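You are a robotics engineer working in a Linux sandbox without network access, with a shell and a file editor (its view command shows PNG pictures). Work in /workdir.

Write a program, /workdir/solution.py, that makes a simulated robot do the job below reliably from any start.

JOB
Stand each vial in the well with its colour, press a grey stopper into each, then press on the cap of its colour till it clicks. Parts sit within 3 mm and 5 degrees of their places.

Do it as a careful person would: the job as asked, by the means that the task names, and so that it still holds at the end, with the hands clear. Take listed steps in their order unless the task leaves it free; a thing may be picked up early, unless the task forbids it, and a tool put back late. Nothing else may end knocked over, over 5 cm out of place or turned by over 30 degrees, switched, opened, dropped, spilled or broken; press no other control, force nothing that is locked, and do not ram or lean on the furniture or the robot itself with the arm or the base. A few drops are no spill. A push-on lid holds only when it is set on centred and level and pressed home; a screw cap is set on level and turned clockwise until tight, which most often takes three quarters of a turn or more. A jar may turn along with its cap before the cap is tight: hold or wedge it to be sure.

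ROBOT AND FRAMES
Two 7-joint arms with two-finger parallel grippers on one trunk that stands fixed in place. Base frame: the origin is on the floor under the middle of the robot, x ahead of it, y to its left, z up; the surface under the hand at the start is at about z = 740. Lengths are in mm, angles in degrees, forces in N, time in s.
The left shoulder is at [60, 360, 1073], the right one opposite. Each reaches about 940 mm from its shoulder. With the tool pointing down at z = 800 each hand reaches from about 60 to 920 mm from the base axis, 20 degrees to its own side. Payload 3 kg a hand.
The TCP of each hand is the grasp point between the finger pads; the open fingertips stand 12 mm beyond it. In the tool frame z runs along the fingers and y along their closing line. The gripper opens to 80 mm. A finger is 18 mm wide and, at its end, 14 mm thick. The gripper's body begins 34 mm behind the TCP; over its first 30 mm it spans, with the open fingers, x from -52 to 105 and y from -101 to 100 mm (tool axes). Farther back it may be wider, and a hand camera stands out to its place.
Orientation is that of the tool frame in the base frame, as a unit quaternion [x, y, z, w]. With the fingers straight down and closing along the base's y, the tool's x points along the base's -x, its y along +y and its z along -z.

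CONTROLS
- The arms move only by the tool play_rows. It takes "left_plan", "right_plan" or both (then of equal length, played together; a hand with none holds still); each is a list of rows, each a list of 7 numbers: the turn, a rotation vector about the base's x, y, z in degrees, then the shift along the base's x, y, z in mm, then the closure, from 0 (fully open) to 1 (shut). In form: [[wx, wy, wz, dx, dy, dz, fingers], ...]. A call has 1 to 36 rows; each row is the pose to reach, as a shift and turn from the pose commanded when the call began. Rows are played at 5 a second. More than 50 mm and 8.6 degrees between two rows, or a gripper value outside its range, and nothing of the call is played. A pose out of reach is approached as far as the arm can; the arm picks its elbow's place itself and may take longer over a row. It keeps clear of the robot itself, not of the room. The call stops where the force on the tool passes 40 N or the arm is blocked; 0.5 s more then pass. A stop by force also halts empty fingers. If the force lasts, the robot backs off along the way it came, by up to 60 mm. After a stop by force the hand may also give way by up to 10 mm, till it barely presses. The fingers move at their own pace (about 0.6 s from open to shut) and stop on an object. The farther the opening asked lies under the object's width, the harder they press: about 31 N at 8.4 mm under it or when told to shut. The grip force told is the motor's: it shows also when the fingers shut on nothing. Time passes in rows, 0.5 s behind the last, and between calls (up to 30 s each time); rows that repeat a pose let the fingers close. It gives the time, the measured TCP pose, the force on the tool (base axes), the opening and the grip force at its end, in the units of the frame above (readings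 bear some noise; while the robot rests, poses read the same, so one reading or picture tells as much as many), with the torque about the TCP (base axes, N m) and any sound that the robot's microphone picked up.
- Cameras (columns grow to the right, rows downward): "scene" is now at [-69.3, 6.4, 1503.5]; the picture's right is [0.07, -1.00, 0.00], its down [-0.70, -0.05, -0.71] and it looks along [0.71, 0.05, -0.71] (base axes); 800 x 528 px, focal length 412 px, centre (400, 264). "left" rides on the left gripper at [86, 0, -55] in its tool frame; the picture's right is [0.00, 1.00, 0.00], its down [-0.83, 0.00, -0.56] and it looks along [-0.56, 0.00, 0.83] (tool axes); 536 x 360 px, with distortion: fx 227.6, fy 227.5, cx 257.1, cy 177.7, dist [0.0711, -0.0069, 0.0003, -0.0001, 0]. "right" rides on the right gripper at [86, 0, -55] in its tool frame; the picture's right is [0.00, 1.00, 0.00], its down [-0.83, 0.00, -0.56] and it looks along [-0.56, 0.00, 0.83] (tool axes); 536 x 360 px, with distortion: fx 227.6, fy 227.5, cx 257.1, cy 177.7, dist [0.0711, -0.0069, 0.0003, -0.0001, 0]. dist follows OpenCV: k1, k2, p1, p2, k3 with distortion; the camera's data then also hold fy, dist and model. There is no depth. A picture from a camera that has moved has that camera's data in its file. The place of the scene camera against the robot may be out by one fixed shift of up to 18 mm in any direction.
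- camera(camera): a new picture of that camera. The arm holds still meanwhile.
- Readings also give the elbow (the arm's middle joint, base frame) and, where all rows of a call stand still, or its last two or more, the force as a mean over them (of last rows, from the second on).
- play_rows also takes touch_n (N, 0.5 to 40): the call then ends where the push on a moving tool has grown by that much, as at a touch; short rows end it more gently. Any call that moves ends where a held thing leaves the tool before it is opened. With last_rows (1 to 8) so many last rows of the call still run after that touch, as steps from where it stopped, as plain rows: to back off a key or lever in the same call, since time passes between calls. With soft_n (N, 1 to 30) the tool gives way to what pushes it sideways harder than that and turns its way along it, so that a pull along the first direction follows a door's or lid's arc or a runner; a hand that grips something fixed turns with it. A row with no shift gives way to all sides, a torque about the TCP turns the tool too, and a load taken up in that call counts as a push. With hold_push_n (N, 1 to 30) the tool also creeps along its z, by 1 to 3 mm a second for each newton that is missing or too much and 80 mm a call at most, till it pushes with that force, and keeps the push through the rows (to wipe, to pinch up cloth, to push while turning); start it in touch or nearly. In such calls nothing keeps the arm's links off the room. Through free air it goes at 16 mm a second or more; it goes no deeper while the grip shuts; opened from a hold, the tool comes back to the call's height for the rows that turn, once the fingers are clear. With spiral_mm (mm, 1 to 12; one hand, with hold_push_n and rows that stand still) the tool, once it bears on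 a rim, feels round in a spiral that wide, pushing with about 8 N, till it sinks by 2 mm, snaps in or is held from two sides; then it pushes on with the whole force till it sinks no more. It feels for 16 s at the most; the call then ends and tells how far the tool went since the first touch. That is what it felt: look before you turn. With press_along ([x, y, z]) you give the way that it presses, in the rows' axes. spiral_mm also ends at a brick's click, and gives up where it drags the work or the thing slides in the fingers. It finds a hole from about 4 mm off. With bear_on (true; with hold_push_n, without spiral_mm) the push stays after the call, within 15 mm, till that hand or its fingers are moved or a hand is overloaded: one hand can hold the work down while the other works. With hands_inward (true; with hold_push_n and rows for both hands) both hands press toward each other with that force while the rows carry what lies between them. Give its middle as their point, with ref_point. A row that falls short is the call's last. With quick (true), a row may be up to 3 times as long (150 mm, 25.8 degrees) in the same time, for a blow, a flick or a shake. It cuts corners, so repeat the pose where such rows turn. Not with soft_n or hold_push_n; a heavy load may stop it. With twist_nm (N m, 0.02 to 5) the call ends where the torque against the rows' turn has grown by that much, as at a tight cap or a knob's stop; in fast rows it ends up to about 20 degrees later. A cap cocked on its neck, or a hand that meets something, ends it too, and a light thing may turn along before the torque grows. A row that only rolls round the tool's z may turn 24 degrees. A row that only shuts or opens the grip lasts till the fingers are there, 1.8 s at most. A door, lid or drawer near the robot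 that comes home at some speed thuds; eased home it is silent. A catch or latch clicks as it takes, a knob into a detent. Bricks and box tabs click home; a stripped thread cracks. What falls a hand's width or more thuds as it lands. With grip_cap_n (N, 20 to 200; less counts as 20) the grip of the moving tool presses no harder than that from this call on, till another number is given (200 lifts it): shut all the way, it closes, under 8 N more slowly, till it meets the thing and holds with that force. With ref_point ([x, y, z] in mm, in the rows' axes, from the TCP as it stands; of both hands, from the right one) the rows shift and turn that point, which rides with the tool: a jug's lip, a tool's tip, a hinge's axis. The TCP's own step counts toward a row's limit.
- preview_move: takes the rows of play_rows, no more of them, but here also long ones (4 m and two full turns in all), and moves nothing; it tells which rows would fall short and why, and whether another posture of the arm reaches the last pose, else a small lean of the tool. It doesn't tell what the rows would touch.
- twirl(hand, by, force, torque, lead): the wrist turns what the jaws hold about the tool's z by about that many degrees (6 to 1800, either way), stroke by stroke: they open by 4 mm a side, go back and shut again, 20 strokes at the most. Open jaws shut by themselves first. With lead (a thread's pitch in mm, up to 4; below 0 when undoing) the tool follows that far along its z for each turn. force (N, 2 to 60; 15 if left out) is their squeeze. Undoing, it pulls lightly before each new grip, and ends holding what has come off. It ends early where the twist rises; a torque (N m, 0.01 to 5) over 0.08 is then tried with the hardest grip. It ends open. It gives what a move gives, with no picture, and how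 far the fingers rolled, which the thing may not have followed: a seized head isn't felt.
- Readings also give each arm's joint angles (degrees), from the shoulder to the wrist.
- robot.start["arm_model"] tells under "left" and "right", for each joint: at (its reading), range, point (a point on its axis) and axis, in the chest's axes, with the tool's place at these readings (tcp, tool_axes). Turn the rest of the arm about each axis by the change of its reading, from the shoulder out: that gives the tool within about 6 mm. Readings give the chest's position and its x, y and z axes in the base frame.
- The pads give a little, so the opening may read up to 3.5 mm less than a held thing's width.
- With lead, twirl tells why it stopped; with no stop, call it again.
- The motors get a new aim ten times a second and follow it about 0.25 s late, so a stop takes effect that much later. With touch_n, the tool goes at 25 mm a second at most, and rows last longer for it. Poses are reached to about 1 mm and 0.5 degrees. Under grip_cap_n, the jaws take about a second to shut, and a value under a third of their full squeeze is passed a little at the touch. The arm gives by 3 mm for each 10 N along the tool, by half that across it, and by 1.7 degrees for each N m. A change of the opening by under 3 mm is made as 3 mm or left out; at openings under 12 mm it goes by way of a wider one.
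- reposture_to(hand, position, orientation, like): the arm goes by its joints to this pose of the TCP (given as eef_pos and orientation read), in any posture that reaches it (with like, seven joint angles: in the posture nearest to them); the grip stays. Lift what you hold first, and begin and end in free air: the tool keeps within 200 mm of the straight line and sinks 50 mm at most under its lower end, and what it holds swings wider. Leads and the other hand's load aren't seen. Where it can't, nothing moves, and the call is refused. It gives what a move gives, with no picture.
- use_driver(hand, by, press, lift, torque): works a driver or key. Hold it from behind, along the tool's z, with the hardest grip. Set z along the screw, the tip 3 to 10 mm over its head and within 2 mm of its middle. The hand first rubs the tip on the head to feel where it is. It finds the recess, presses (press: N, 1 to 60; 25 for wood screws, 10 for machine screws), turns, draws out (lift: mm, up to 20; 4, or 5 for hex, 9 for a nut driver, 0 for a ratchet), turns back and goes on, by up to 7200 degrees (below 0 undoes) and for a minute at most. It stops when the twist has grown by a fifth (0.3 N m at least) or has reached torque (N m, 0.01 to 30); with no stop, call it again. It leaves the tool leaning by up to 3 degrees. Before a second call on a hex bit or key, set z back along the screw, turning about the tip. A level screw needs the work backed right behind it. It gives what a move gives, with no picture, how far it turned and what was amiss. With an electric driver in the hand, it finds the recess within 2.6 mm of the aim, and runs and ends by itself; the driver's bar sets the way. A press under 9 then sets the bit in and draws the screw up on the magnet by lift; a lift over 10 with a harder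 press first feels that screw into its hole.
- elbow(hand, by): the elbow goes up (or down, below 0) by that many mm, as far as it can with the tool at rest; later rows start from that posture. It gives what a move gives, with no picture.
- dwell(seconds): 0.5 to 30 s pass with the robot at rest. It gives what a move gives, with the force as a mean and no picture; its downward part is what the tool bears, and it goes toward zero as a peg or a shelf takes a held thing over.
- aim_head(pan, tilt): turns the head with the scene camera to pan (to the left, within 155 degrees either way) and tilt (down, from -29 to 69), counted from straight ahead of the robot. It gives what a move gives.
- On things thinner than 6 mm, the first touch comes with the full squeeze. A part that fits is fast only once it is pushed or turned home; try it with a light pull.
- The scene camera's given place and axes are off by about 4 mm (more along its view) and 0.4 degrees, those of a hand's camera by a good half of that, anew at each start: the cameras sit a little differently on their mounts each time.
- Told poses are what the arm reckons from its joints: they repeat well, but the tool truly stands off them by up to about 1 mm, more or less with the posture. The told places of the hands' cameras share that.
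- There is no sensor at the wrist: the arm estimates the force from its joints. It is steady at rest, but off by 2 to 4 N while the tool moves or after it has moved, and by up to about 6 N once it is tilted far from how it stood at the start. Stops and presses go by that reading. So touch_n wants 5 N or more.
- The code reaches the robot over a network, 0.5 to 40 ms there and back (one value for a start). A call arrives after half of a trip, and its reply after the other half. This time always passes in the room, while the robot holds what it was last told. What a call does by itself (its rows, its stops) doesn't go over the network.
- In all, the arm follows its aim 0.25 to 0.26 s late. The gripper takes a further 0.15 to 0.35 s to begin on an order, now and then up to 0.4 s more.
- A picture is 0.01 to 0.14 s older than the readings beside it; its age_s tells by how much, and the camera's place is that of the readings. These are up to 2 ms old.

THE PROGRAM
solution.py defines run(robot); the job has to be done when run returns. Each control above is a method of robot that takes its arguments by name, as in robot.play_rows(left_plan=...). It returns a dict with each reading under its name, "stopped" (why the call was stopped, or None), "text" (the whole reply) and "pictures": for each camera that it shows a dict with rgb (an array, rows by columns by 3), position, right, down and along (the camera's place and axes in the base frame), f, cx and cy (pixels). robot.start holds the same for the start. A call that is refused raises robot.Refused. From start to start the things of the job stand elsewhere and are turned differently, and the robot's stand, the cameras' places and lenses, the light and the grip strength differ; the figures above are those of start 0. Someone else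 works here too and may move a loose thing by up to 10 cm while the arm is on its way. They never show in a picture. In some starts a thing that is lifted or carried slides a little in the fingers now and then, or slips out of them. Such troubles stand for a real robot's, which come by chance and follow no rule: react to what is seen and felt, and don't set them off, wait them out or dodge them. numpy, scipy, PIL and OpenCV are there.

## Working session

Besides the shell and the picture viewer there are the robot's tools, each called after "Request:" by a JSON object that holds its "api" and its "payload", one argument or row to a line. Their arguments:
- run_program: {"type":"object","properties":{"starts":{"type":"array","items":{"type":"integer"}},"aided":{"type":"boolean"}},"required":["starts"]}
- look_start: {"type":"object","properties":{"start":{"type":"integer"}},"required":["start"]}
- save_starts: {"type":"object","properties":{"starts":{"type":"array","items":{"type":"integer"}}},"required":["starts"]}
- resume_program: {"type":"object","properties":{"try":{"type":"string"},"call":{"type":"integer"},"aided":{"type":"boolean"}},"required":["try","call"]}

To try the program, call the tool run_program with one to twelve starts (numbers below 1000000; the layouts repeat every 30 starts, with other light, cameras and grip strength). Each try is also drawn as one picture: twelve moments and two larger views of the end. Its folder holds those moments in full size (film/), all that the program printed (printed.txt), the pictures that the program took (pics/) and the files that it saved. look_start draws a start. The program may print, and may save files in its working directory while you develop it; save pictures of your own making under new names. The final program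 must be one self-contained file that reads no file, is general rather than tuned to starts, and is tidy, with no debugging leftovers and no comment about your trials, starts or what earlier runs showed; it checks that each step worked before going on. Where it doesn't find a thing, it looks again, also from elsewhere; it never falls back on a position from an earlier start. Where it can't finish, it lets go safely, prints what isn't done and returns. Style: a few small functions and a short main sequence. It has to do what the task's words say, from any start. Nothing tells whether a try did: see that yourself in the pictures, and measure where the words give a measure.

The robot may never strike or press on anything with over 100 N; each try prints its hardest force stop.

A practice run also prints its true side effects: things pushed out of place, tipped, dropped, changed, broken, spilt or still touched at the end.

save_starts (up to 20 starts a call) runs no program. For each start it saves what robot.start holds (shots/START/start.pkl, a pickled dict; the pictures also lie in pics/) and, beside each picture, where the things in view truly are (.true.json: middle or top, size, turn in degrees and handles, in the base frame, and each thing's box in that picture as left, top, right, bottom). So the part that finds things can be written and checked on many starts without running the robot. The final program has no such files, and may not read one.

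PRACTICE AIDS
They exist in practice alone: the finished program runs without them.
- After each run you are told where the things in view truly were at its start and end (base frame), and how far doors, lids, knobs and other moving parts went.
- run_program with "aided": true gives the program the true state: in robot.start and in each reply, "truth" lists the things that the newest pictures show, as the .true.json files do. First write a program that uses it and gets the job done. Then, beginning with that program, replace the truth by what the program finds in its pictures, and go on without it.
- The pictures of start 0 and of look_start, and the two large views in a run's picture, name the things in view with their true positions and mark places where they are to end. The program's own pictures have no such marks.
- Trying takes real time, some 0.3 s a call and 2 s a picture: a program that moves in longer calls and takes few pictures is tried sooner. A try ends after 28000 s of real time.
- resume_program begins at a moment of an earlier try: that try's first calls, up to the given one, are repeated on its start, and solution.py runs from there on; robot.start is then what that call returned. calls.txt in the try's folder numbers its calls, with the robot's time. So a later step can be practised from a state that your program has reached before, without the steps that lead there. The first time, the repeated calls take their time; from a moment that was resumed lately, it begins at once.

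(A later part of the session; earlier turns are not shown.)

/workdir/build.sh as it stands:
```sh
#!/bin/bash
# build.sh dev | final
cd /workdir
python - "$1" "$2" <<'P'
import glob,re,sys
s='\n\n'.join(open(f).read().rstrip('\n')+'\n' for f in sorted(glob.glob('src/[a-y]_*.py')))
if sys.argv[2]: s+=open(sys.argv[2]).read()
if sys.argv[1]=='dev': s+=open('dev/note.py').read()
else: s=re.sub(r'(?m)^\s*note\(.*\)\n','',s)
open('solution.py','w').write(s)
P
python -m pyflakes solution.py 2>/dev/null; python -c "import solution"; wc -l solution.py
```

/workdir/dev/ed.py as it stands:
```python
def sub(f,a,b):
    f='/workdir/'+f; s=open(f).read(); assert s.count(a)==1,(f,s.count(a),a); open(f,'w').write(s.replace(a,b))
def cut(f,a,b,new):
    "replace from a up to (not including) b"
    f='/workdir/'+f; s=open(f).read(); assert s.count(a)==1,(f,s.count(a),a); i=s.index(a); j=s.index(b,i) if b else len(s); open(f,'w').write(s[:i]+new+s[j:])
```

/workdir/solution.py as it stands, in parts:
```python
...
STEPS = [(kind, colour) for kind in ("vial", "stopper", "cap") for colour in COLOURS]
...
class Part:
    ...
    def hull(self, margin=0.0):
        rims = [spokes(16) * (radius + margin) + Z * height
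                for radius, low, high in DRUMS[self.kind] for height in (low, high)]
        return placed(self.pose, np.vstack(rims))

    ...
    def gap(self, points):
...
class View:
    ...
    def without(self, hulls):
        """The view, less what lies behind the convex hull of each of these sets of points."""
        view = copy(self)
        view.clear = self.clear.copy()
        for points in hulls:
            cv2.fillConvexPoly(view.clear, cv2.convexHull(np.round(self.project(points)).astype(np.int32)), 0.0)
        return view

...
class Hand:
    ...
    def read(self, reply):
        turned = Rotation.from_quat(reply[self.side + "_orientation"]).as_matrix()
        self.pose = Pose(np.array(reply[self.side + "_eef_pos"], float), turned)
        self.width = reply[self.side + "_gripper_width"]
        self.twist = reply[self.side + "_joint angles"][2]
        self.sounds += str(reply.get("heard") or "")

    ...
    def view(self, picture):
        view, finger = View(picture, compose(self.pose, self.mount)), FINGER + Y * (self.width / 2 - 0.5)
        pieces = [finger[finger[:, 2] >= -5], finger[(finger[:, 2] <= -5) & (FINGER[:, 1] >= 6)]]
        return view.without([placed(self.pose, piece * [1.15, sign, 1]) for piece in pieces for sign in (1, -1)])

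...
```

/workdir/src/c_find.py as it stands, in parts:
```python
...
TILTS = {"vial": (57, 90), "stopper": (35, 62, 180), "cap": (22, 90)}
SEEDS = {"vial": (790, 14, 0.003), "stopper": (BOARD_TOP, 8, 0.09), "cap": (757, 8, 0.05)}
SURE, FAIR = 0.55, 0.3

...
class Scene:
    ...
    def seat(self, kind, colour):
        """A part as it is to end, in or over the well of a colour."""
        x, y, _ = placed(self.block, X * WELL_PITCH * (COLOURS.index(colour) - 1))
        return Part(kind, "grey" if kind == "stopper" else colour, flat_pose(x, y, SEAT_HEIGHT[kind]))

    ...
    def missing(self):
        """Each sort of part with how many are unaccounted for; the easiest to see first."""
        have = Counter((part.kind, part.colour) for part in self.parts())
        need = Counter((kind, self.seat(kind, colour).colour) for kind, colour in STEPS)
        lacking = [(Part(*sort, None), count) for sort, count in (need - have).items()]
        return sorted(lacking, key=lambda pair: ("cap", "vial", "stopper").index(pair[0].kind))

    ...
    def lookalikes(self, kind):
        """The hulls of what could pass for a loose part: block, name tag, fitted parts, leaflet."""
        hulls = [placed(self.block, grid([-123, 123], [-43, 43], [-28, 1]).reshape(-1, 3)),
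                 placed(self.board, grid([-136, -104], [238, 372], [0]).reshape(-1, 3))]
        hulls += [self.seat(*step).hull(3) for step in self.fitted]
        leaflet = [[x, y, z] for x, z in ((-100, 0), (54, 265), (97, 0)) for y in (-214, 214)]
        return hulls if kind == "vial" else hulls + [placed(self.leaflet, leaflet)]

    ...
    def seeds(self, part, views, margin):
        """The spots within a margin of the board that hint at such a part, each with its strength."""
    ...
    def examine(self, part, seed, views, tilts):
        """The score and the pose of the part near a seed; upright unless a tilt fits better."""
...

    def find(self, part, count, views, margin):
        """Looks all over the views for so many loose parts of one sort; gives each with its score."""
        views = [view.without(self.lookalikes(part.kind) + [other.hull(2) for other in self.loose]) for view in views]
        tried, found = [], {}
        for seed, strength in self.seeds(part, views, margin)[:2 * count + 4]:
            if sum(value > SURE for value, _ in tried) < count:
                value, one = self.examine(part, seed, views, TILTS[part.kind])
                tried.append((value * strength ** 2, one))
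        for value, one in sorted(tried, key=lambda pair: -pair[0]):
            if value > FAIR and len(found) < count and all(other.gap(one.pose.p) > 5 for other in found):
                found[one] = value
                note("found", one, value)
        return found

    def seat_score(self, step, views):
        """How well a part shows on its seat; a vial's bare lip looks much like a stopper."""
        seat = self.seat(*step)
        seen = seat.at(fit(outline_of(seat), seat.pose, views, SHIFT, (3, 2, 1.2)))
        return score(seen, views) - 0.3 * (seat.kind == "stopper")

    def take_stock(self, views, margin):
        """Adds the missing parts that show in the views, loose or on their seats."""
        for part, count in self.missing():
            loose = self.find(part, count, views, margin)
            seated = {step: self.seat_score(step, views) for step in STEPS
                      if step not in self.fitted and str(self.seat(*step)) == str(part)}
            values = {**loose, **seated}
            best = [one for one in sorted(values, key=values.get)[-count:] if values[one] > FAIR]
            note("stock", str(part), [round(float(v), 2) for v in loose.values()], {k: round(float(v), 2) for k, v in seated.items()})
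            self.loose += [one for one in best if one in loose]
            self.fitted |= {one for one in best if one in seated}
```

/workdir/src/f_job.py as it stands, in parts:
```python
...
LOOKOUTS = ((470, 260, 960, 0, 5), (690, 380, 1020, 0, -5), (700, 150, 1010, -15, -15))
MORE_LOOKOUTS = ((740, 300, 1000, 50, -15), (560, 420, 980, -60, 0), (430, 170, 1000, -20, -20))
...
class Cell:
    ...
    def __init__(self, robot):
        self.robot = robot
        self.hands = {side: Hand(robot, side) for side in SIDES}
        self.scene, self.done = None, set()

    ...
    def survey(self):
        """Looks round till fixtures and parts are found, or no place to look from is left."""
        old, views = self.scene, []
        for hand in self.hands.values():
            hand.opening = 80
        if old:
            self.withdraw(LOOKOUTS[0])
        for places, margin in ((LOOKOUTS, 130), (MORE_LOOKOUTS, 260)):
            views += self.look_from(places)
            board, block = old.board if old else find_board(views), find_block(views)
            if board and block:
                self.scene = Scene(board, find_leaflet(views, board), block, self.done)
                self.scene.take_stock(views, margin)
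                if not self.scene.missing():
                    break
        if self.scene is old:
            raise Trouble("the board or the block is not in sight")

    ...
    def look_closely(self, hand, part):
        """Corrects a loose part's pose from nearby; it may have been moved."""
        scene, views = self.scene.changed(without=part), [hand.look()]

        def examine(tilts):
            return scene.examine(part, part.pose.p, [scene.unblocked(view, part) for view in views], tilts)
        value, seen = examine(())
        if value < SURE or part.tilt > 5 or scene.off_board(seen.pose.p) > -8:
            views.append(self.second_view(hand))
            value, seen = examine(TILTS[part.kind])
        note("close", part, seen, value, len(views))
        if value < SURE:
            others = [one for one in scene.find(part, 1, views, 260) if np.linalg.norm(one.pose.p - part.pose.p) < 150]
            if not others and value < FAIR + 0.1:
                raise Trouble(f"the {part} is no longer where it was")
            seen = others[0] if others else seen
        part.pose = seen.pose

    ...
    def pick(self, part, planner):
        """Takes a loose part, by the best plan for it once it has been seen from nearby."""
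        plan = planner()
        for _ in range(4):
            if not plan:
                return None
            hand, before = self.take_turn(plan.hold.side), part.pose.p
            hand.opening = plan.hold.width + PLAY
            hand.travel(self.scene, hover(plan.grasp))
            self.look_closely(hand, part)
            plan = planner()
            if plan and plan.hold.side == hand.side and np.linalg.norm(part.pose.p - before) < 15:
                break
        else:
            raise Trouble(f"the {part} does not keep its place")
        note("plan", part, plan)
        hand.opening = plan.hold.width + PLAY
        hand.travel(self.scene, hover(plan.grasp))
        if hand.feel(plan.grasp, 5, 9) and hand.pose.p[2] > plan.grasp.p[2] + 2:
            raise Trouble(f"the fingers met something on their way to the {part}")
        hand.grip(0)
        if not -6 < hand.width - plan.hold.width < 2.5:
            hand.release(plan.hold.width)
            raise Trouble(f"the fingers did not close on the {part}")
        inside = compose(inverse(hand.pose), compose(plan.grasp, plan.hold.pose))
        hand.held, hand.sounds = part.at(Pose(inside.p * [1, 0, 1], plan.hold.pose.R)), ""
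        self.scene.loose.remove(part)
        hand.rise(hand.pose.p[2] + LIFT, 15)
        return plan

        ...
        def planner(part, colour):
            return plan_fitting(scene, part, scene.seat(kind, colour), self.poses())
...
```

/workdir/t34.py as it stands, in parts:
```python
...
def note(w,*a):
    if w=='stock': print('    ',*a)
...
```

```bash
cd /workdir && python - <<'E'
exec(open('dev/ed.py').read())
f='src/c_find.py'
cut(f,'    def find(self, part','    def seat_score','''    def find(self, part, count, views, margin):
        """Looks all over the views for so many loose parts of one sort; gives the candidates with their scores."""
        views = [view.without(self.lookalikes(part.kind) + [other.hull(2) for other in self.loose]) for view in views]
        fits, found = {}, {}
        for seed, strength in self.seeds(part, views, margin)[:2 * count + 4]:
            if sum(value > SURE for value in fits.values()) < count:
                value, one = self.examine(part, seed, views, TILTS[part.kind])
                fits[one] = value * strength ** 2
        for one in sorted(fits, key=fits.get, reverse=True):
            if all(other.gap(one.pose.p) > 5 for other in found):
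                found[one] = fits[one]
                note("found", one, fits[one])
        return found

''')
cut(f,'    def take_stock(',None,'''    def take_stock(self, views, margin, least, tried):
        """Adds the missing parts that show, loose or on their seats. A faint one counts less where a grasp was tried."""
        for part, count in self.missing():
            loose = {one: value * 0.6 ** sum(value < SURE and one.gap(spot) < 10 for spot in tried)
                     for one, value in self.find(part, count, views, margin).items()}
            seats = {step: self.seat_score(step, views) for step in STEPS
                     if step not in self.fitted and str(self.seat(*step)) == str(part)}
            values = loose | seats
            best = sorted(values, key=values.get)[-count:]
            self.loose += [one for one in best if loose.get(one, 0) > least]
            self.fitted |= {step for step in best if seats.get(step, 0) > FAIR}
''')
sub(f,'SURE, FAIR = 0.55, 0.3','SURE, FAIR, FAINT = 0.55, 0.3, 0.1')
f='src/f_job.py'
sub(f,'self.scene, self.done = None, set()','self.scene, self.done, self.tried = None, set(), []')
sub(f,'for places, margin in ((LOOKOUTS, 130), (MORE_LOOKOUTS, 260)):','for places, margin, least in ((LOOKOUTS, 130, FAIR), (MORE_LOOKOUTS, 260, FAINT)):')
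sub(f,'take_stock(views, margin)','take_stock(views, margin, least, self.tried)')
sub(f,'''            others = [one for one in scene.find(part, 1, views, 260) if np.linalg.norm(one.pose.p - part.pose.p) < 150]
''','''            others = [one for one, other in scene.find(part, 1, views, 260).items()
                      if other > FAIR and np.linalg.norm(one.pose.p - part.pose.p) < 150]
''')
sub(f,'''        plan = planner()
        for _ in range(4):
''','''        plan = planner()
        self.tried += [part.pose.p] if plan else []
        for _ in range(4):
''')
E
./build.sh final; sed -n '/^# -* the hands/,$p' solution.py
```

```text
1301 solution.py
# ---------------------------------------------------------------- the hands

SQUASHED = {"vial": 1.0, "stopper": np.array([1.015, 0.945, 1.0]), "cap": 1.0}


class Trouble(Exception):
    """A step did not go as it should."""


class Hand:
    """One arm with its gripper and its camera."""

    def __init__(self, robot, side):
        self.robot, self.side = robot, side
        self.held, self.sounds = None, ""
        self.read(robot.start)
        self.opening = self.width
        self.mount = find_mount(robot.start["pictures"][side], self.pose, self.width)

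    def read(self, reply):
        turned = Rotation.from_quat(reply[self.side + "_orientation"]).as_matrix()
        self.pose = Pose(np.array(reply[self.side + "_eef_pos"], float), turned)
        self.width = reply[self.side + "_gripper_width"]
        self.twist = reply[self.side + "_joint angles"][2]
        self.sounds += str(reply.get("heard") or "")

    def rows(self, poses):
        return [[*Rotation.from_matrix(pose.R @ self.pose.R.T).as_rotvec(degrees=True).tolist(),
                 *(pose.p - self.pose.p).tolist(), float(np.clip(1 - self.opening / 80, 0, 1))] for pose in poses]

    def play(self, poses, **options):
        """Plays one call and tells whether it ran to its end."""
        reply = self.robot.play_rows(**{self.side + "_plan": self.rows(poses)}, **options)
        self.read(reply)
        if self.held and (self.width < 12 or "left the tool" in (reply["stopped"] or "")):
            part, self.held = self.held, None
            raise Trouble(f"the {part} slipped out of the fingers")
        return not reply["stopped"]

    def follow(self, poses):
        while poses:
            turns = np.cumsum([angle(a.R[:, 0], b.R[:, 0]) for a, b in zip([self.pose] + poses, poses)])
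            count = min(36, int((turns < 150).sum()))
            if not self.play(poses[:count]) or apart(self.pose, poses[count - 1]) > 8:
                raise Trouble(f"the {self.side} arm was stopped on its way")
            poses = poses[count:]

    def rise(self, height, step=25):
        """Goes straight up to a height, if it is lower. Out of a press, the first go falls short."""
        for _ in range(2):
            if height > self.pose.p[2] + 3 and not self.play(between(self.pose, at_height(self.pose, height), step)):
                raise Trouble(f"the {self.side} arm was stopped on its way up")

    def travel(self, scene, goal):
        way = route(scene, self.side, self.pose, goal, max(self.width, self.opening), self.held)
        if way is None:
            raise Trouble(f"the {self.side} hand has no clear way")
        self.follow(way)
        if abs(self.twist) > 30:
            self.read(self.robot.elbow(hand=self.side, by=200))

    def feel(self, goal, step, force):
        """Goes straight down to the goal, unless it touches something first; tells whether it did."""
        return not self.play(between(at_height(goal, self.pose.p[2]), goal, step), touch_n=force)

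    def push(self, goal, force):
        """Goes down toward the goal till it pushes with that force, and comes back."""
        back = between(goal, self.pose, 15)
        self.play(between(self.pose, goal, 1.2) + [goal] * 2 + back, touch_n=force, last_rows=len(back))

    def feel_round(self):
        self.play([self.pose] * 2, hold_push_n=9, spiral_mm=5, press_along=[0, 0, -1])

    def grip(self, opening):
        self.opening = opening
        self.play([self.pose] * 2)

    def release(self, width):
        self.held = None
        self.grip(width + PLAY)

    def view(self, picture):
        view, finger = View(picture, compose(self.pose, self.mount)), FINGER + Y * (self.width / 2 - 0.5)
        pieces = [finger[finger[:, 2] >= -5], finger[(finger[:, 2] <= -5) & (FINGER[:, 1] >= 6)]]
        return view.without([placed(self.pose, piece * [1.15, sign, 1]) for piece in pieces for sign in (1, -1)])

    def look(self):
        reply = self.robot.camera(camera=self.side)
        return self.view(reply["pictures"][self.side])

    def carried(self):
        """The held part, in the base frame."""
        return self.held.at(compose(self.pose, self.held.pose))

    def measure_held(self, view):
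        """Finds out how the held part sits between the fingers: as taken, slid down, or swung too."""
        part, (x, y, z) = self.carried(), self.pose.R.T
        down = unit(np.cross(y, np.cross(y, Z)))

        def outline(eye):
            return outline_of(part)(eye) * SQUASHED[part.kind]

        def best_fit(poses, shifts, freedom):
            scores = [match(outline, pose, [view], 0.7, shifts) for pose in poses]
            fits = [fit(outline, moved(poses[k], shifts[scores[k].argmax()]), [view], freedom, (1.5, 1, 1))
                    for k in np.argsort([-row.max() for row in scores])[:4]]
            return max(((match(outline, pose, [view], 0.4)[0], pose) for pose in fits), key=lambda pair: pair[0])
        found = [best_fit([part.pose], np.zeros((1, 3)), along(down, y)),
                 best_fit([part.pose], np.arange(2, 15, 0.5)[:, None] * down, along(down, y))]
        if part.kind != "stopper":
            swung = [nudged(part.pose, np.r_[0 * X, y * swing]) for swing in range(-30, 31, 5)]
            shifts = grid(np.arange(-10, 10.1), [0], np.arange(-10, 14.1)).reshape(-1, 3) @ self.pose.R.T
            found.append(best_fit(swung, shifts, np.vstack([along(x, y, z), np.r_[0 * X, y]])))
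        value, pose = found[np.argmax([value - 0.08 * k for k, (value, _) in enumerate(found)])]
        if value > FAIR:
            self.held = part.at(compose(inverse(self.pose), pose))


# ---------------------------------------------------------------- the job

# Poses of the left hand (x, y, z, yaw, lean) for looking round; the right hand mirrors them.
LOOKOUTS = ((470, 260, 960, 0, 5), (690, 380, 1020, 0, -5), (700, 150, 1010, -15, -15))
MORE_LOOKOUTS = ((740, 300, 1000, 50, -15), (560, 420, 980, -60, 0), (430, 170, 1000, -20, -20))
PARKED = (400, 500, 1040, 0, 0)
HOVER, LIFT, AIMING = 888.0, 36.0, 52.0
# Heights over a part's seat: from where it is felt in, and under which it counts as in.
ENTRY = {"vial": 26.0, "stopper": 12.0, "cap": 17.0}
SEATED = {"vial": 9.0, "stopper": 5.5, "cap": 6.0}
PATIENCE = 10


def lookout(side, x, y, z, yaw, lean):
    sign = SIDES[side]
    return Pose(np.array([x, sign * y, z], float), turn(Z, sign * yaw) @ turn(Y, -lean) @ DOWN)


def hover(tool):
    return at_height(tool, max(HOVER, tool.p[2] + 50))


class Cell:
    """The two hands and what they know of the scene."""

    def __init__(self, robot):
        self.robot = robot
        self.hands = {side: Hand(robot, side) for side in SIDES}
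        self.scene, self.done, self.tried = None, set(), []

    def poses(self):
        return {side: hand.pose for side, hand in self.hands.items()}

    def to_do(self):
        return [step for step in STEPS if step not in self.done]

    # ------------------------------------------------------------ looking

    def withdraw(self, place):
        """Takes both hands to a place, the one that is farther in first."""
        for hand in sorted(self.hands.values(), key=lambda hand: -apart(hand.pose, lookout(hand.side, *PARKED))):
            hand.travel(self.scene, lookout(hand.side, *place))

    def look_from(self, places):
        """Both hands' views from each of these places."""
        views = []
        for place in places:
            ways = {side: between(hand.pose, lookout(side, *place), 45) for side, hand in self.hands.items()}
            count = max(map(len, ways.values()))
            reply = self.robot.play_rows(**{side + "_plan": self.hands[side].rows(way + way[-1:] * (count - len(way)))
                                            for side, way in ways.items()})
            for hand in self.hands.values():
                hand.read(reply)
            views += [hand.look() for hand in self.hands.values()]
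        return views

    def survey(self):
        """Looks round till fixtures and parts are found, or no place to look from is left."""
        old, views = self.scene, []
        for hand in self.hands.values():
            hand.opening = 80
        if old:
            self.withdraw(LOOKOUTS[0])
        for places, margin, least in ((LOOKOUTS, 130, FAIR), (MORE_LOOKOUTS, 260, FAINT)):
            views += self.look_from(places)
            board, block = old.board if old else find_board(views), find_block(views)
            if board and block:
                self.scene = Scene(board, find_leaflet(views, board), block, self.done)
                self.scene.take_stock(views, margin, least, self.tried)
                if not self.scene.missing():
                    break
        if self.scene is old:
            raise Trouble("the board or the block is not in sight")

    def second_view(self, hand):
        x, y, _ = hand.pose.R.T
        for shift in (y * 70, -y * 70, -x * 60, x * 60):
            goal = moved(hand.pose, shift * [1, 1, 0])
            if strain(hand.side, goal) < np.inf and crowding(self.scene, goal, hand.width) < 1:
                hand.travel(self.scene, goal)
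                break
        return hand.look()

    def look_closely(self, hand, part):
        """Corrects a loose part's pose from nearby; it may have been moved."""
        scene, views = self.scene.changed(without=part), [hand.look()]

        def examine(tilts):
            return scene.examine(part, part.pose.p, [scene.unblocked(view, part) for view in views], tilts)
        value, seen = examine(())
        if value < SURE or part.tilt > 5 or scene.off_board(seen.pose.p) > -8:
            views.append(self.second_view(hand))
            value, seen = examine(TILTS[part.kind])
        if value < SURE:
            others = [one for one, other in scene.find(part, 1, views, 260).items()
                      if other > FAIR and np.linalg.norm(one.pose.p - part.pose.p) < 150]
            if not others and value < FAIR + 0.1:
                raise Trouble(f"the {part} is no longer where it was")
            seen = others[0] if others else seen
        part.pose = seen.pose

    def see_vial(self, view, colour):
        """Corrects the block's pose; gives how well a vial shows in this well, and how far off its middle."""
        rings = view.without([self.scene.seat(*step).hull(2) for step in self.scene.fitted])
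        block = refind_block(self.scene.block, [rings]) or find_block([rings])
        if not block:
            raise Trouble("the block is no longer where it was")
        self.scene.block = block
        vial = self.scene.seat("vial", colour)
        seen = vial.at(fit(outline_of(vial), vial.pose, [view], SLIDE, (3, 2, 1.2, 1)))
        return score(seen, [view]), seen.pose.p - vial.pose.p

    # ------------------------------------------------------------ handling

    def take_turn(self, side):
        """Gets the other hand out of the way."""
        for other, hand in self.hands.items():
            if other != side and apart(hand.pose, lookout(other, *PARKED)) > 20:
                hand.travel(self.scene, lookout(other, *PARKED))
        return self.hands[side]

    def pick(self, part, planner):
        """Takes a loose part, by the best plan for it once it has been seen from nearby."""
        plan = planner()
        self.tried += [part.pose.p] if plan else []
        for _ in range(4):
            if not plan:
                return None
            hand, before = self.take_turn(plan.hold.side), part.pose.p
            hand.opening = plan.hold.width + PLAY
            hand.travel(self.scene, hover(plan.grasp))
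            self.look_closely(hand, part)
            plan = planner()
            if plan and plan.hold.side == hand.side and np.linalg.norm(part.pose.p - before) < 15:
                break
        else:
            raise Trouble(f"the {part} does not keep its place")
        hand.opening = plan.hold.width + PLAY
        hand.travel(self.scene, hover(plan.grasp))
        if hand.feel(plan.grasp, 5, 9) and hand.pose.p[2] > plan.grasp.p[2] + 2:
            raise Trouble(f"the fingers met something on their way to the {part}")
        hand.grip(0)
        if not -6 < hand.width - plan.hold.width < 2.5:
            hand.release(plan.hold.width)
            raise Trouble(f"the fingers did not close on the {part}")
        inside = compose(inverse(hand.pose), compose(plan.grasp, plan.hold.pose))
        hand.held, hand.sounds = part.at(Pose(inside.p * [1, 0, 1], plan.hold.pose.R)), ""
        self.scene.loose.remove(part)
        hand.rise(hand.pose.p[2] + LIFT, 15)
        return plan

    def tool_for(self, hand, hold, goal, inertia=0.007):
        """The tool's pose that brings the held part, as it now sits, to the goal."""
        _, tool = best_tool(self.scene, hold, tool_poses(goal, hand.held.pose), hand.pose, inertia)
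        if not tool:
            raise Trouble(f"the {hand.held} cannot be brought to its place in this grip")
        return tool

    def set_down(self, hand, hold, goal):
        """Lowers the held part on to the board and lets go."""
        tool = self.tool_for(hand, hold, goal)
        hand.travel(self.scene, moved(tool, Z * LIFT))
        if not hand.feel(moved(tool, Z * 5), 5, 9):
            hand.feel(moved(tool, -Z * 8), 2, 6)
        hand.release(hold.width)
        self.scene.loose.append(goal if goal.tilt > 45 else goal.at(flat_pose(*goal.pose.p)).resting(BOARD_TOP))
        hand.rise(hover(hand.pose).p[2])

    def stage(self, part, colour):
        """Moves a part to a free spot from which it can be fitted; tells whether there was a way."""
        def usable(spot):
            scene = self.scene.changed(without=part) if part.kind == "vial" else self.scene.with_vials(part)
            standing = part.at(flat_pose(*spot)).resting(BOARD_TOP)
            return plan_fitting(scene, standing, scene.seat(part.kind, colour), self.poses())
        plan = self.pick(part, lambda: plan_staging(self.scene, part, self.poses(), usable))
        if plan:
            self.set_down(self.hands[plan.hold.side], plan.hold, plan.goal)
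        return bool(plan)

    def aim(self, view, kind, colour):
        """Measures a seat from nearby: the well, or the vial in it."""
        value, offset = self.see_vial(view, colour)
        seat = self.scene.seat(kind, colour)
        return seat.at(moved(seat.pose, offset)) if kind != "vial" and value > FAIR else seat

    def insert(self, hand, hold, kind, colour):
        """Lowers the held part into its seat and lets go; where it catches, it is felt in."""
        def proud():
            return hand.carried().pose.p[2] - seat.pose.p[2]
        tool = self.tool_for(hand, hold, self.scene.seat(kind, colour))
        for _ in range(3):
            hand.travel(self.scene, moved(tool, Z * AIMING))
            view = hand.look()
            hand.measure_held(view)
            seat = self.aim(view.without([hand.carried().hull(2)]), kind, colour)
            before, tool = tool, self.tool_for(hand, hold, seat, 1)
            if apart(before, tool) > 15:
                continue
            if not hand.feel(moved(tool, Z * ENTRY[kind]), 5, 9):
                hand.feel(moved(tool, -Z * 12), 2, 8)
            if proud() > SEATED[kind]:
                hand.feel_round()
            if -9 < proud() <= SEATED[kind]:
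                hand.release(hold.width)
                self.scene.fitted.add((kind, colour))
                return seat
            hand.rise(tool.p[2] + AIMING)
        raise Trouble(f"the {hand.held} does not go in")

    def press(self, hand, seat):
        """Presses on the seated part with the shut fingertips, till it clicks."""
        hand.grip(0)
        tip = TIP * [np.clip(-15 * hand.pose.R[2, 0], -1, 1), 1, 1]
        tool = Pose(seat.pose.p + Z * DRUMS[seat.kind][-1][2] - hand.pose.R @ tip, hand.pose.R)
        for force, depth in ((26, 16), (34, 21)):
            hand.follow(between(hand.pose, moved(tool, Z * 6), 10))
            hand.push(moved(tool, -Z * depth), force)
            if "snap" in hand.sounds:
                return
        raise Trouble(f"the {seat} did not click")

    def finish(self, hand, seat, colour):
        """From just above a seated part: checks a vial, presses a stopper or a cap home."""
        if seat.kind == "vial":
            hand.rise(HOVER + 8)
            value, offset = self.see_vial(hand.look(), colour)
            if value < FAIR or np.linalg.norm(offset) > 3:
                raise Trouble(f"the {colour} vial does not stand in its well")
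        else:
            self.press(hand, seat)
        self.done.add((seat.kind, colour))
        hand.rise(HOVER + 8)

    def return_to(self, kind, colour):
        """Goes back to a part that sits on its seat, but is not finished."""
        scene, seat = copy(self.scene), self.scene.seat(kind, colour)
        scene.fitted = scene.fitted - {(kind, colour)}
        options = grasps(scene, seat, self.poses(), range(-30, 31, 10))
        if not options:
            raise Trouble(f"the {seat} on its seat is out of reach")
        _, hold, tool = options[0]
        hand = self.take_turn(hold.side)
        hand.opening, hand.sounds = hold.width + PLAY, ""
        hand.travel(self.scene, moved(tool, Z * AIMING))
        self.finish(hand, self.aim(hand.look(), kind, colour), colour)

    def fit_next(self, kind):
        """Fits the easiest part of this kind, or else puts one where it can be fitted from."""
        scene = self.scene

        def planner(part, colour):
            return plan_fitting(scene, part, scene.seat(kind, colour), self.poses())
        pairs = [(part, colour) for colour in COLOURS if (kind, colour) not in scene.fitted
                 for part in scene.loose if str(part) == str(scene.seat(kind, colour))]
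        costs = {pair: plan.cost for pair in pairs for plan in [planner(*pair)] if plan}
        if not costs:
            if not any(self.stage(*pair) for pair in pairs):
                raise Trouble(f"no loose {kind} is in sight and within reach")
            return
        part, colour = min(costs, key=costs.get)
        plan = self.pick(part, partial(planner, part, colour))
        if plan:
            hand = self.hands[plan.hold.side]
            seat = self.insert(hand, plan.hold, kind, colour)
            hand.rise(hand.pose.p[2] + 22)
            self.finish(hand, seat, colour)

    def clear_block(self):
        """Moves away a cap or stopper that the vials in their wells would shut in; tells whether it did."""
        def cost(scene, part):
            options = grasps(scene, part, self.poses(), range(-60, 61, 10))
            return options[0][0] if options else np.inf
        near = [part for part in self.scene.loose
                if part.kind != "vial" and box_gap(*self.scene.boxes()[2], part.pose.p) < 110]
        return any(self.stage(part, part.colour if part.kind == "cap" else "green")
                   for part in near if cost(self.scene.with_vials(), part) > cost(self.scene, part) + 3)

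    def work(self):
        kind, _ = self.to_do()[0]
        unfinished = [step for step in self.to_do() if step in self.scene.fitted and step[0] == kind]
        if unfinished:
            self.return_to(*unfinished[0])
        elif kind != "vial" or not self.clear_block():
            self.fit_next(kind)

    def let_go(self):
        """Puts down what is held and lifts the hands."""
        for hand in self.hands.values():
            if hand.held:
                hand.rise(hover(hand.pose).p[2])
                hold, spots = Hold(hand.side, hand.held.pose, hand.width + 2, 0), free_spots(self.scene, hand.carried())
                for tilts, spot in product((RIGHTS_ITSELF[hand.held.kind], (90,)), spots[:6]):
                    _, tool, goal = best_set_down(self.scene, hold, set_downs(hand.held, spot, tilts), hand.pose)
                    if tool:
                        self.set_down(hand, hold, goal)
                        break
                else:
                    raise Trouble(f"there is no room to put down the {hand.held}")
            hand.rise(HOVER)


def run(robot):
    cell, sure, idle = Cell(robot), False, 0
    while cell.to_do() and idle < PATIENCE:
        left = len(cell.to_do())
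        try:
            if not sure:
                cell.let_go()
                cell.survey()
            cell.work()
            sure = True
        except (Trouble, robot.Refused) as trouble:
            print(f"Looking again: {trouble}.")
            sure = False
        idle = 0 if len(cell.to_do()) < left else idle + 1
    try:
        cell.let_go()
        if cell.scene:
            cell.withdraw(PARKED)
    except (Trouble, robot.Refused) as trouble:
        print(f"The hands are not parked: {trouble}.")
    for kind, colour in cell.to_do():
        print(f"Not done: the {kind} at the {colour} well.")
```

```bash
cd /workdir && ./build.sh final && wc -l solution.py && awk 'length>120' solution.py && sed -n 1,420p solution.py
```

```text
1301 solution.py
1301 solution.py
        """Adds the missing parts that show, loose or on their seats. A faint one counts less where a grasp was tried."""
"""Stands three vials in their wells, stoppers them and caps them.

The hand cameras find the things by fitting their known outlines. A planner
picks hand and grasp by reach and clearance. Parts that lie, lean, are out of
reach or would get shut in are first set upright on a free spot of the board.
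Lengths are in mm, angles in degrees, places in the base frame.
"""
from collections import Counter, namedtuple
from copy import copy
from dataclasses import dataclass
from functools import partial
from itertools import chain, islice, product, takewhile

import cv2
import numpy as np
from scipy import ndimage
from scipy.spatial.transform import Rotation

X, Y, Z = np.eye(3)
CORNERS = np.array([[1, 1, 0], [-1, 1, 0], [-1, -1, 0], [1, -1, 0]])
COLOURS = ("red", "green", "blue")
STEPS = [(kind, colour) for kind in ("vial", "stopper", "cap") for colour in COLOURS]
HUE = dict(zip(COLOURS, 2.1 * np.eye(3) - 0.7), dark=-np.ones(3) / 3, any=np.zeros(3))

TABLE, BOARD_TOP, BLOCK_TOP = 740.0, 749.0, 777.0
BOARD_HALF, BLOCK_HALF = np.array([140.0, 380.0]), np.array([120.0, 40.0])
BOARD_RIM, WELL_PITCH, RING_RADII = 4.0, 78.0, (28.9, 33.9)

# The parts' shapes, as (radius, low, high) along the axis, counted from the middle.
DRUMS = {"vial": ((26.0, -47.0, 25.0), (16.0, 25.0, 47.0)),
         "stopper": ((10.3, -6.5, 2.0), (15.5, 2.0, 6.0)),
         "cap": ((20.0, -7.5, 7.5),)}
# Profiles of their rims, as (radius, height) from below.
LIP, FLANGE, PLUG = ((15.9, 41.4), (15.9, 46.1)), ((15.3, 1.9), (15.3, 5.9)), ((10.2, -6.5), (11.0, 1.9))
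CAP = ((19.5, -7.3), (19.5, 6.0), (18.0, 7.5))
BANDS = ((-18.8, -14.7), (4.2, 13.6))
SEAT_HEIGHT = {"vial": 802.0, "stopper": 848.5, "cap": 850.5}

Pose = namedtuple("Pose", "p R")


# ---------------------------------------------------------------- geometry

def unit(v):
    return v / (np.linalg.norm(v, axis=-1, keepdims=True) + 1e-12)


def turn(axis, degrees):
    return Rotation.from_rotvec(np.asarray(axis) * degrees, degrees=True).as_matrix()


def angle(a, b):
    return float(np.degrees(np.arccos(np.clip(unit(a) @ unit(b), -1, 1))))


def heading(v):
    return float(np.degrees(np.arctan2(v[1], v[0])))


def placed(pose, points):
    """Points of the pose's own frame, in the base frame."""
    return pose.p + np.asarray(points) @ pose.R.T


def local(pose, points):
    """Points of the base frame, in the pose's own frame."""
    return (np.asarray(points) - pose.p) @ pose.R


def flat_pose(x, y, z, yaw=0.0):
    return Pose(np.array([x, y, z], float), turn(Z, yaw))


def grid(*axes):
    return np.stack(np.meshgrid(*axes, indexing="ij"), -1).astype(float)


def spokes(count):
    a = (np.arange(count) + 0.5) * 2 * np.pi / count
    return np.c_[np.cos(a), np.sin(a), 0 * a]


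def compose(outer, inner):
    return Pose(placed(outer, inner.p), outer.R @ inner.R)


def inverse(pose):
    return Pose(-pose.p @ pose.R, pose.R.T)


def moved(pose, shift):
    return Pose(pose.p + shift, pose.R)


def at_height(pose, z):
    return moved(pose, Z * (z - pose.p[2]))


def apart(a, b):
    """How far two poses differ: mm and degrees, summed."""
    return np.linalg.norm(a.p - b.p) + np.degrees(Rotation.from_matrix(a.R @ b.R.T).magnitude())


def tipped(tilt, toward):
    """Axes with z tipped by tilt toward a heading, and y level."""
    return turn(Z, toward) @ turn(Y, tilt)


def box_gap(pose, half, points):
    """How far points lie outside a box; below 0 inside."""
    over = np.abs(local(pose, points)) - half
    return np.linalg.norm(np.maximum(over, 0), axis=-1) + np.minimum(over.max(-1), 0)


@dataclass(eq=False)
class Part:
    """A vial, stopper or cap; its pose is that of its middle, with z along its axis."""
    kind: str
    colour: str
    pose: Pose

    def __str__(self):
        return f"{self.colour} {self.kind}"

    def at(self, pose):
        return Part(self.kind, self.colour, pose)

    @property
    def tilt(self):
        return angle(self.pose.R[:, 2], Z)

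    def hull(self, margin=0.0):
        rims = [spokes(16) * (radius + margin) + Z * height
                for radius, low, high in DRUMS[self.kind] for height in (low, high)]
        return placed(self.pose, np.vstack(rims))

    def resting(self, floor):
        """The part, raised or lowered till it bears on a floor."""
        return self.at(Pose(self.pose.p + Z * (floor - self.hull()[:, 2].min()), self.pose.R))

    def gap(self, points):
        q = local(self.pose, points)
        across, gaps = np.hypot(q[..., 0], q[..., 1]), []
        for radius, low, high in DRUMS[self.kind]:
            out, over = across - radius, np.maximum(low - q[..., 2], q[..., 2] - high)
            gaps.append(np.hypot(np.maximum(out, 0), np.maximum(over, 0)) + np.minimum(np.maximum(out, over), 0))
        return np.min(gaps, 0)


# ---------------------------------------------------------------- pictures

def told_camera(picture):
    u, _, vt = np.linalg.svd(np.array([picture[k] for k in ("right", "down", "along")], float).T)
    return Pose(np.array(picture["position"], float), u @ vt)


class View:
    """A picture, evened out in brightness, with its camera's pose."""

    def __init__(self, picture, camera):
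        self.camera = camera
        self.focal = np.array([picture["f"], picture.get("fy", picture["f"])])
        self.centre = np.array([picture["cx"], picture["cy"]]) - 0.5
        self.dist = picture.get("dist", np.zeros(5))
        rgb = picture["rgb"].astype(np.float32)
        self.rgb = rgb / np.float32(np.percentile(rgb.mean(2), 96))
        self.clear = np.ones(rgb.shape[:2], np.float32)
        self._slopes = {}

    def project(self, points):
        q = local(self.camera, points)
        xy = np.clip(q[..., :2] / np.maximum(q[..., 2:], 1e-3), -1.6, 1.6)
        x, y = xy[..., 0], xy[..., 1]
        r2 = x * x + y * y
        k1, k2, p1, p2, k3 = self.dist
        gain = 1 + r2 * (k1 + r2 * (k2 + r2 * k3))
        bent = np.stack([x * gain + 2 * p1 * x * y + p2 * (r2 + 2 * x * x),
                         y * gain + 2 * p2 * x * y + p1 * (r2 + 2 * y * y)], -1)
        return bent * self.focal + self.centre

    @staticmethod
    def sample(image, pixels):
        return cv2.remap(image, pixels.astype(np.float32), None, cv2.INTER_LINEAR)

    def without(self, hulls):
        """The view, less what lies behind the convex hull of each of these sets of points."""
        view = copy(self)
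        view.clear = self.clear.copy()
        for points in hulls:
            cv2.fillConvexPoly(view.clear, cv2.convexHull(np.round(self.project(points)).astype(np.int32)), 0.0)
        return view

    def shows(self, point):
        return self.sample(self.clear, self.project(point)[None, None])[0, 0] > 0.5

    def scale(self, point):
        """Pixels per mm at a point."""
        return self.focal[0] / max(local(self.camera, point)[2], 30.0)

    def slopes(self, blur):
        """The colours' steps along columns and rows, at this blur in pixels."""
        blur = float(min((0.7, 1.0, 1.5, 2.2, 3.2), key=lambda b: abs(np.log(b / blur))))
        if blur not in self._slopes:
            smooth = cv2.GaussianBlur(self.rgb, (0, 0), blur) * np.float32(2.5 * np.hypot(blur, 0.9))
            self._slopes[blur] = np.gradient(smooth, axis=1), np.gradient(smooth, axis=0)
        return self._slopes[blur]


# ---------------------------------------------------------------- outlines
# An outline is a table of edge points in a thing's own frame, as seen from the
# eye: point, tangent, the side that has the hue, and that hue ("any": unknown).

def edge(points, along, inward, hue):
    return np.stack(np.broadcast_arrays(points, along, inward, HUE[hue]), 1).astype(float)


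def line(a, b, inward, hue, count):
    return edge(np.linspace(a, b, count), np.subtract(b, a), inward, hue)


def circle(radius, height, out, inward, hue):
    return edge(out * radius + Z * height, np.cross(Z, out), inward, hue)


def flanks(radius, low, high, eye, hue, count):
    """The two straight sides of a cylinder's silhouette."""
    spread = np.degrees(np.arccos(min(radius / max(np.hypot(*eye[:2]), 1e-6), 1.0)))
    outs = [turn(Z, heading(eye) + sign * spread)[:, 0] for sign in (1, -1)]
    sides = np.vstack([line(o * radius + Z * low, o * radius + Z * high, -o, hue, count) for o in outs])
    return sides if spread > 60 else sides[:0]


def lathed(profile, eye, hue, count, creases=False):
    """The silhouette of a turned, convex shape; with creases, also its rims between faces in view."""
    (radius, low), (_, high), out = *profile[:2], spokes(count)
    ends = [(0, low), *profile, (0, profile[-1][1])]
    facing = [(z2 - z1) * (out @ eye - r1) > (r2 - r1) * (eye[2] - z1) for (r1, z1), (r2, z2) in zip(ends, ends[1:])]
    rims = [flanks(radius, 0.7 * low + 0.3 * high, 0.3 * low + 0.7 * high, eye, hue, 2)]
    for (r, z), below, above in zip(profile, facing, facing[1:]):
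        rim, crease = out[below != above], out[below & above & creases]
        rims += [circle(r, z, rim, Z * (1 if z == low else -1) - rim, hue), circle(r, z, crease, -crease, "any")]
    return np.vstack(rims)


def cap_outline(colour, eye):
    glares = eye[2] > CAP[-1][1] and np.linalg.norm(eye) < 130
    top = circle(*CAP[-1], spokes(20), -spokes(20), "any")
    return np.vstack([lathed(CAP, eye, colour, 36), top if glares else top[:0]])


def stopper_outline(_, eye):
    radius, under = FLANGE[0]
    plug = lathed(PLUG, eye, "any", 20, creases=True)
    plug = plug[plug[:, 0, 2] < under - 1]
    if eye[2] > under:
        point = plug[:, 0]
        through = point + (eye - point) * ((under - point[:, 2]) / (eye[2] - point[:, 2]))[:, None]
        plug = plug[np.hypot(*through.T[:2]) > radius + 1]
    return np.vstack([lathed(FLANGE, eye, "any", 32, creases=True), plug])


def vial_outline(colour, eye):
    radius, foot, _ = DRUMS["vial"][0]
    out = spokes(36)
    out = out[(unit(eye - out * radius) * out).sum(1) > 0.25]
    rims = [circle(radius + 0.15, height, out, side * Z, colour)
            for band in BANDS for height, side in zip(band, (1, -1))]
    end = circle(radius - 1, foot + 1, spokes(20), -spokes(20), "any") if eye[2] < foot else lathed(LIP, eye, "any", 20)
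    return np.vstack(rims + [flanks(radius, foot + 8, BANDS[1][1], eye, "any", 10), end])


def block_outline(_, eye):
    out = spokes(28)
    rings = [circle(radius, 0, out, side * out, colour) + [X * WELL_PITCH * (k - 1), 0 * X, 0 * X, 0 * X]
             for k, colour in enumerate(COLOURS) for radius, side in zip(RING_RADII, (1, -1))]
    return np.vstack(rings)


def board_outline(_, eye):
    corners = CORNERS * [*(BOARD_HALF - BOARD_RIM), 0]
    return np.vstack([line(a, b, -unit(a + b), "dark", 30) for a, b in zip(corners, np.roll(corners, 1, 0))])


def pads_outline(opening, eye):
    """The black pads against the fingers and the background, in the tool's frame."""
    edges = []
    for side in (1, -1):
        def at(x, y, z):
            return np.array([x, side * (opening / 2 + y), z])
        edges += [line(at(8.4, 9.5, 8.75), at(8.4, 9.65, -3.25), -side * Y, "dark", 10),
                  line(at(6.4, 8.07, -5.25), at(-7.6, 8.07, -5.25), -side * Y, "dark", 10),
                  line(at(8.4, 2.5, 10.32), at(8.4, 7, 10.32), -Z, "dark", 5),
                  line(at(-9.6, 2, -4.52), at(-9.6, 6, -4.52), X, "dark", 5)]
    return np.vstack(edges)


# ---------------------------------------------------------------- fitting

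def trace(outline, pose, view):
    """An outline's points, their pixels, their normals there and their hues."""
    edges = outline(local(pose, view.camera.p))
    points = edges[:, 0]
    pixels, ahead, inside = (view.project(placed(pose, points + 0.2 * unit(step)))
                             for step in (0 * points, edges[:, 1], edges[:, 2]))
    normals = unit(ahead - pixels)[:, ::-1] * [1, -1]
    normals *= np.where(((inside - pixels) * normals).sum(1) < 0, -1, 1)[:, None]
    return points, pixels, normals.astype(np.float32), edges[:, 3].astype(np.float32)


def contrast(view, pixels, normals, hues, blur):
    """How strong an edge of the right kind lies at these pixels (tries x points)."""
    du, dv = (view.sample(slope, pixels) for slope in view.slopes(blur))
    across = du * normals[:, :1] + dv * normals[:, 1:]
    strength = np.einsum("tpc,pc->tp", across, hues)
    plain = ~hues.any(1)
    if plain.any():
        along = du[:, plain] * normals[plain, 1:] - dv[:, plain] * normals[plain, :1]
        strength[:, plain] = salience(across[:, plain]) - salience(along)
    return strength


def salience(steps):
    light = steps.mean(-1)
    return np.sqrt(light ** 2 + 3 * (steps[..., 0] - steps[..., 2]) ** 2)


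def match(outline, pose, views, blur, shifts=np.zeros((1, 3))):
    """How well the outline fits the views, from 0 to 1, for each shift of the pose."""
    total, count = 0.0, 5.0
    for view in views:
        _, pixels, normals, hues = trace(outline, pose, view)
        if len(pixels):
            pixels = pixels + (view.project(pose.p + shifts) - view.project(pose.p))[:, None]
            clear = view.sample(view.clear, pixels) * min(view.scale(pose.p), 1.0) ** 2
            strength = contrast(view, pixels, normals, hues, blur * view.scale(pose.p))
            total, count = total + (np.tanh(strength / 0.12) * clear).sum(1), count + clear.sum(1)
    return total / count + np.zeros(len(shifts))


def nudged(pose, change):
    return Pose(pose.p + change[:3], turn(change[3:], 1) @ pose.R)


def along(*ways):
    """The freedom to shift along these ways."""
    return np.c_[ways, np.zeros((len(ways), 3))]


def nearest_edges(outline, pose, view, reach):
    """For each of the outline's points, the best edge within reach (mm) of it."""
    points, pixels, normals, hues = trace(outline, pose, view)
    if not len(points):
        return points, pixels, normals, np.zeros(0)
    span = max(reach * view.scale(pose.p), 1.5)
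    steps = np.linspace(-span, span, 21)[:, None]
    strength = contrast(view, pixels + steps[..., None] * normals, normals, hues, span / 5)
    best = (strength * (1 - 0.4 * (steps / span) ** 2))[1:-1].argmax(0) + 1
    before, peak, after = (strength[best + k, np.arange(len(best))] for k in (-1, 0, 1))
    between = np.clip(0.5 * (after - before) / np.maximum(2 * peak - before - after, 1e-6), -1, 1)
    found = pixels + (steps[best, 0] + between * span / 10)[:, None] * normals
    weight = np.tanh(np.maximum(peak - 0.02, 0) / 0.12) * view.sample(view.clear, found[None])[0]
    return points, found, normals, weight


def fit(outline, pose, views, freedom, reaches=(4, 3, 2, 1.2)):
    """Moves the pose, by the rows of freedom (shift and turn), onto the edges seen."""
    for reach in reaches:
        rows, misses, weights = [], [], []
        for view in views:
            points, found, normals, weight = nearest_edges(outline, pose, view, reach)

            def miss(change):
                return ((view.project(placed(nudged(pose, change), points)) - found) * normals).sum(1)
            misses.append(miss(np.zeros(6)))
            rows.append(np.array([miss(0.1 * way) - misses[-1] for way in freedom]).T / 0.1)
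            weights.append(weight)
        rows, misses, weights = np.vstack(rows), np.concatenate(misses), np.concatenate(weights)
        step = np.zeros(len(freedom))
        for tolerance in (3.0, 1.5, 1.0, 0.7, 0.5):
            trust = rows.T * weights / (1 + ((misses + rows @ step) / tolerance) ** 2)
            step = np.linalg.solve(trust @ rows + 0.02 * np.eye(len(step)), -trust @ misses)
        pose = nudged(pose, step @ freedom)
    return pose


SLIDE, SHIFT, SLIDE_TURN, FREE = (np.eye(6)[k] for k in ([0, 1], [0, 1, 2], [0, 1, 5], range(6)))


def find_mount(picture, tool, opening):
    """The camera's true pose on the gripper, from where it sees the finger pads."""
    told = told_camera(picture)
    view = View(picture, Pose(local(tool, told.p), tool.R.T @ told.R))

    def outline(eye):
        return pads_outline(opening, eye)
    tries = [flat_pose(*(view.camera.R[:, 2] * depth)) for depth in range(-12, 13, 2)]
    across = grid(np.arange(-7, 7.1, 0.7), np.arange(-7, 7.1, 0.7), [0]).reshape(-1, 3) @ view.camera.R.T
    scores = np.array([match(outline, pose, [view], 0.6, across) for pose in tries])
    depth, shift = np.unravel_index(scores.argmax(), scores.shape)
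    pads = Pose(tries[depth].p + across[shift], np.eye(3))
    pads = fit(outline, pads, [view], np.vstack([SHIFT, np.r_[0, 0, 0, view.camera.R[:, 2]]]), (1.5, 1, 0.8))
    return Pose(local(pads, view.camera.p), pads.R.T @ view.camera.R)


# ---------------------------------------------------------------- finding things

CELL = 2.5
MAP = grid(np.arange(380, 1090, CELL), np.arange(-620, 640, CELL), [0])[:, :, 0]
PRINT_SPOTS = {"red": ((-64, -95, 59), (-47, 36, 90), (-50, 171, 85), (-34, 81, 114)),
               "green": ((-65, -134, 59), (-49, 0, 86), (-51, 135, 82), (-33, 119, 114)),
               "blue": ((-65, -174, 59), (-52, -36, 81), (-55, 98, 77), (-32, 157, 113))}
OUTLINES = {"vial": vial_outline, "stopper": stopper_outline, "cap": cap_outline}
TILTS = {"vial": (57, 90), "stopper": (35, 62, 180), "cap": (22, 90)}
SEEDS = {"vial": (790, 14, 0.003), "stopper": (BOARD_TOP, 8, 0.09), "cap": (757, 8, 0.05)}
SURE, FAIR, FAINT = 0.55, 0.3, 0.1


def top_view(views, height, measure):
    """A map of a measure of the colours at one height: the mean over the views."""
    total, weight = 0.0, 0.1
```

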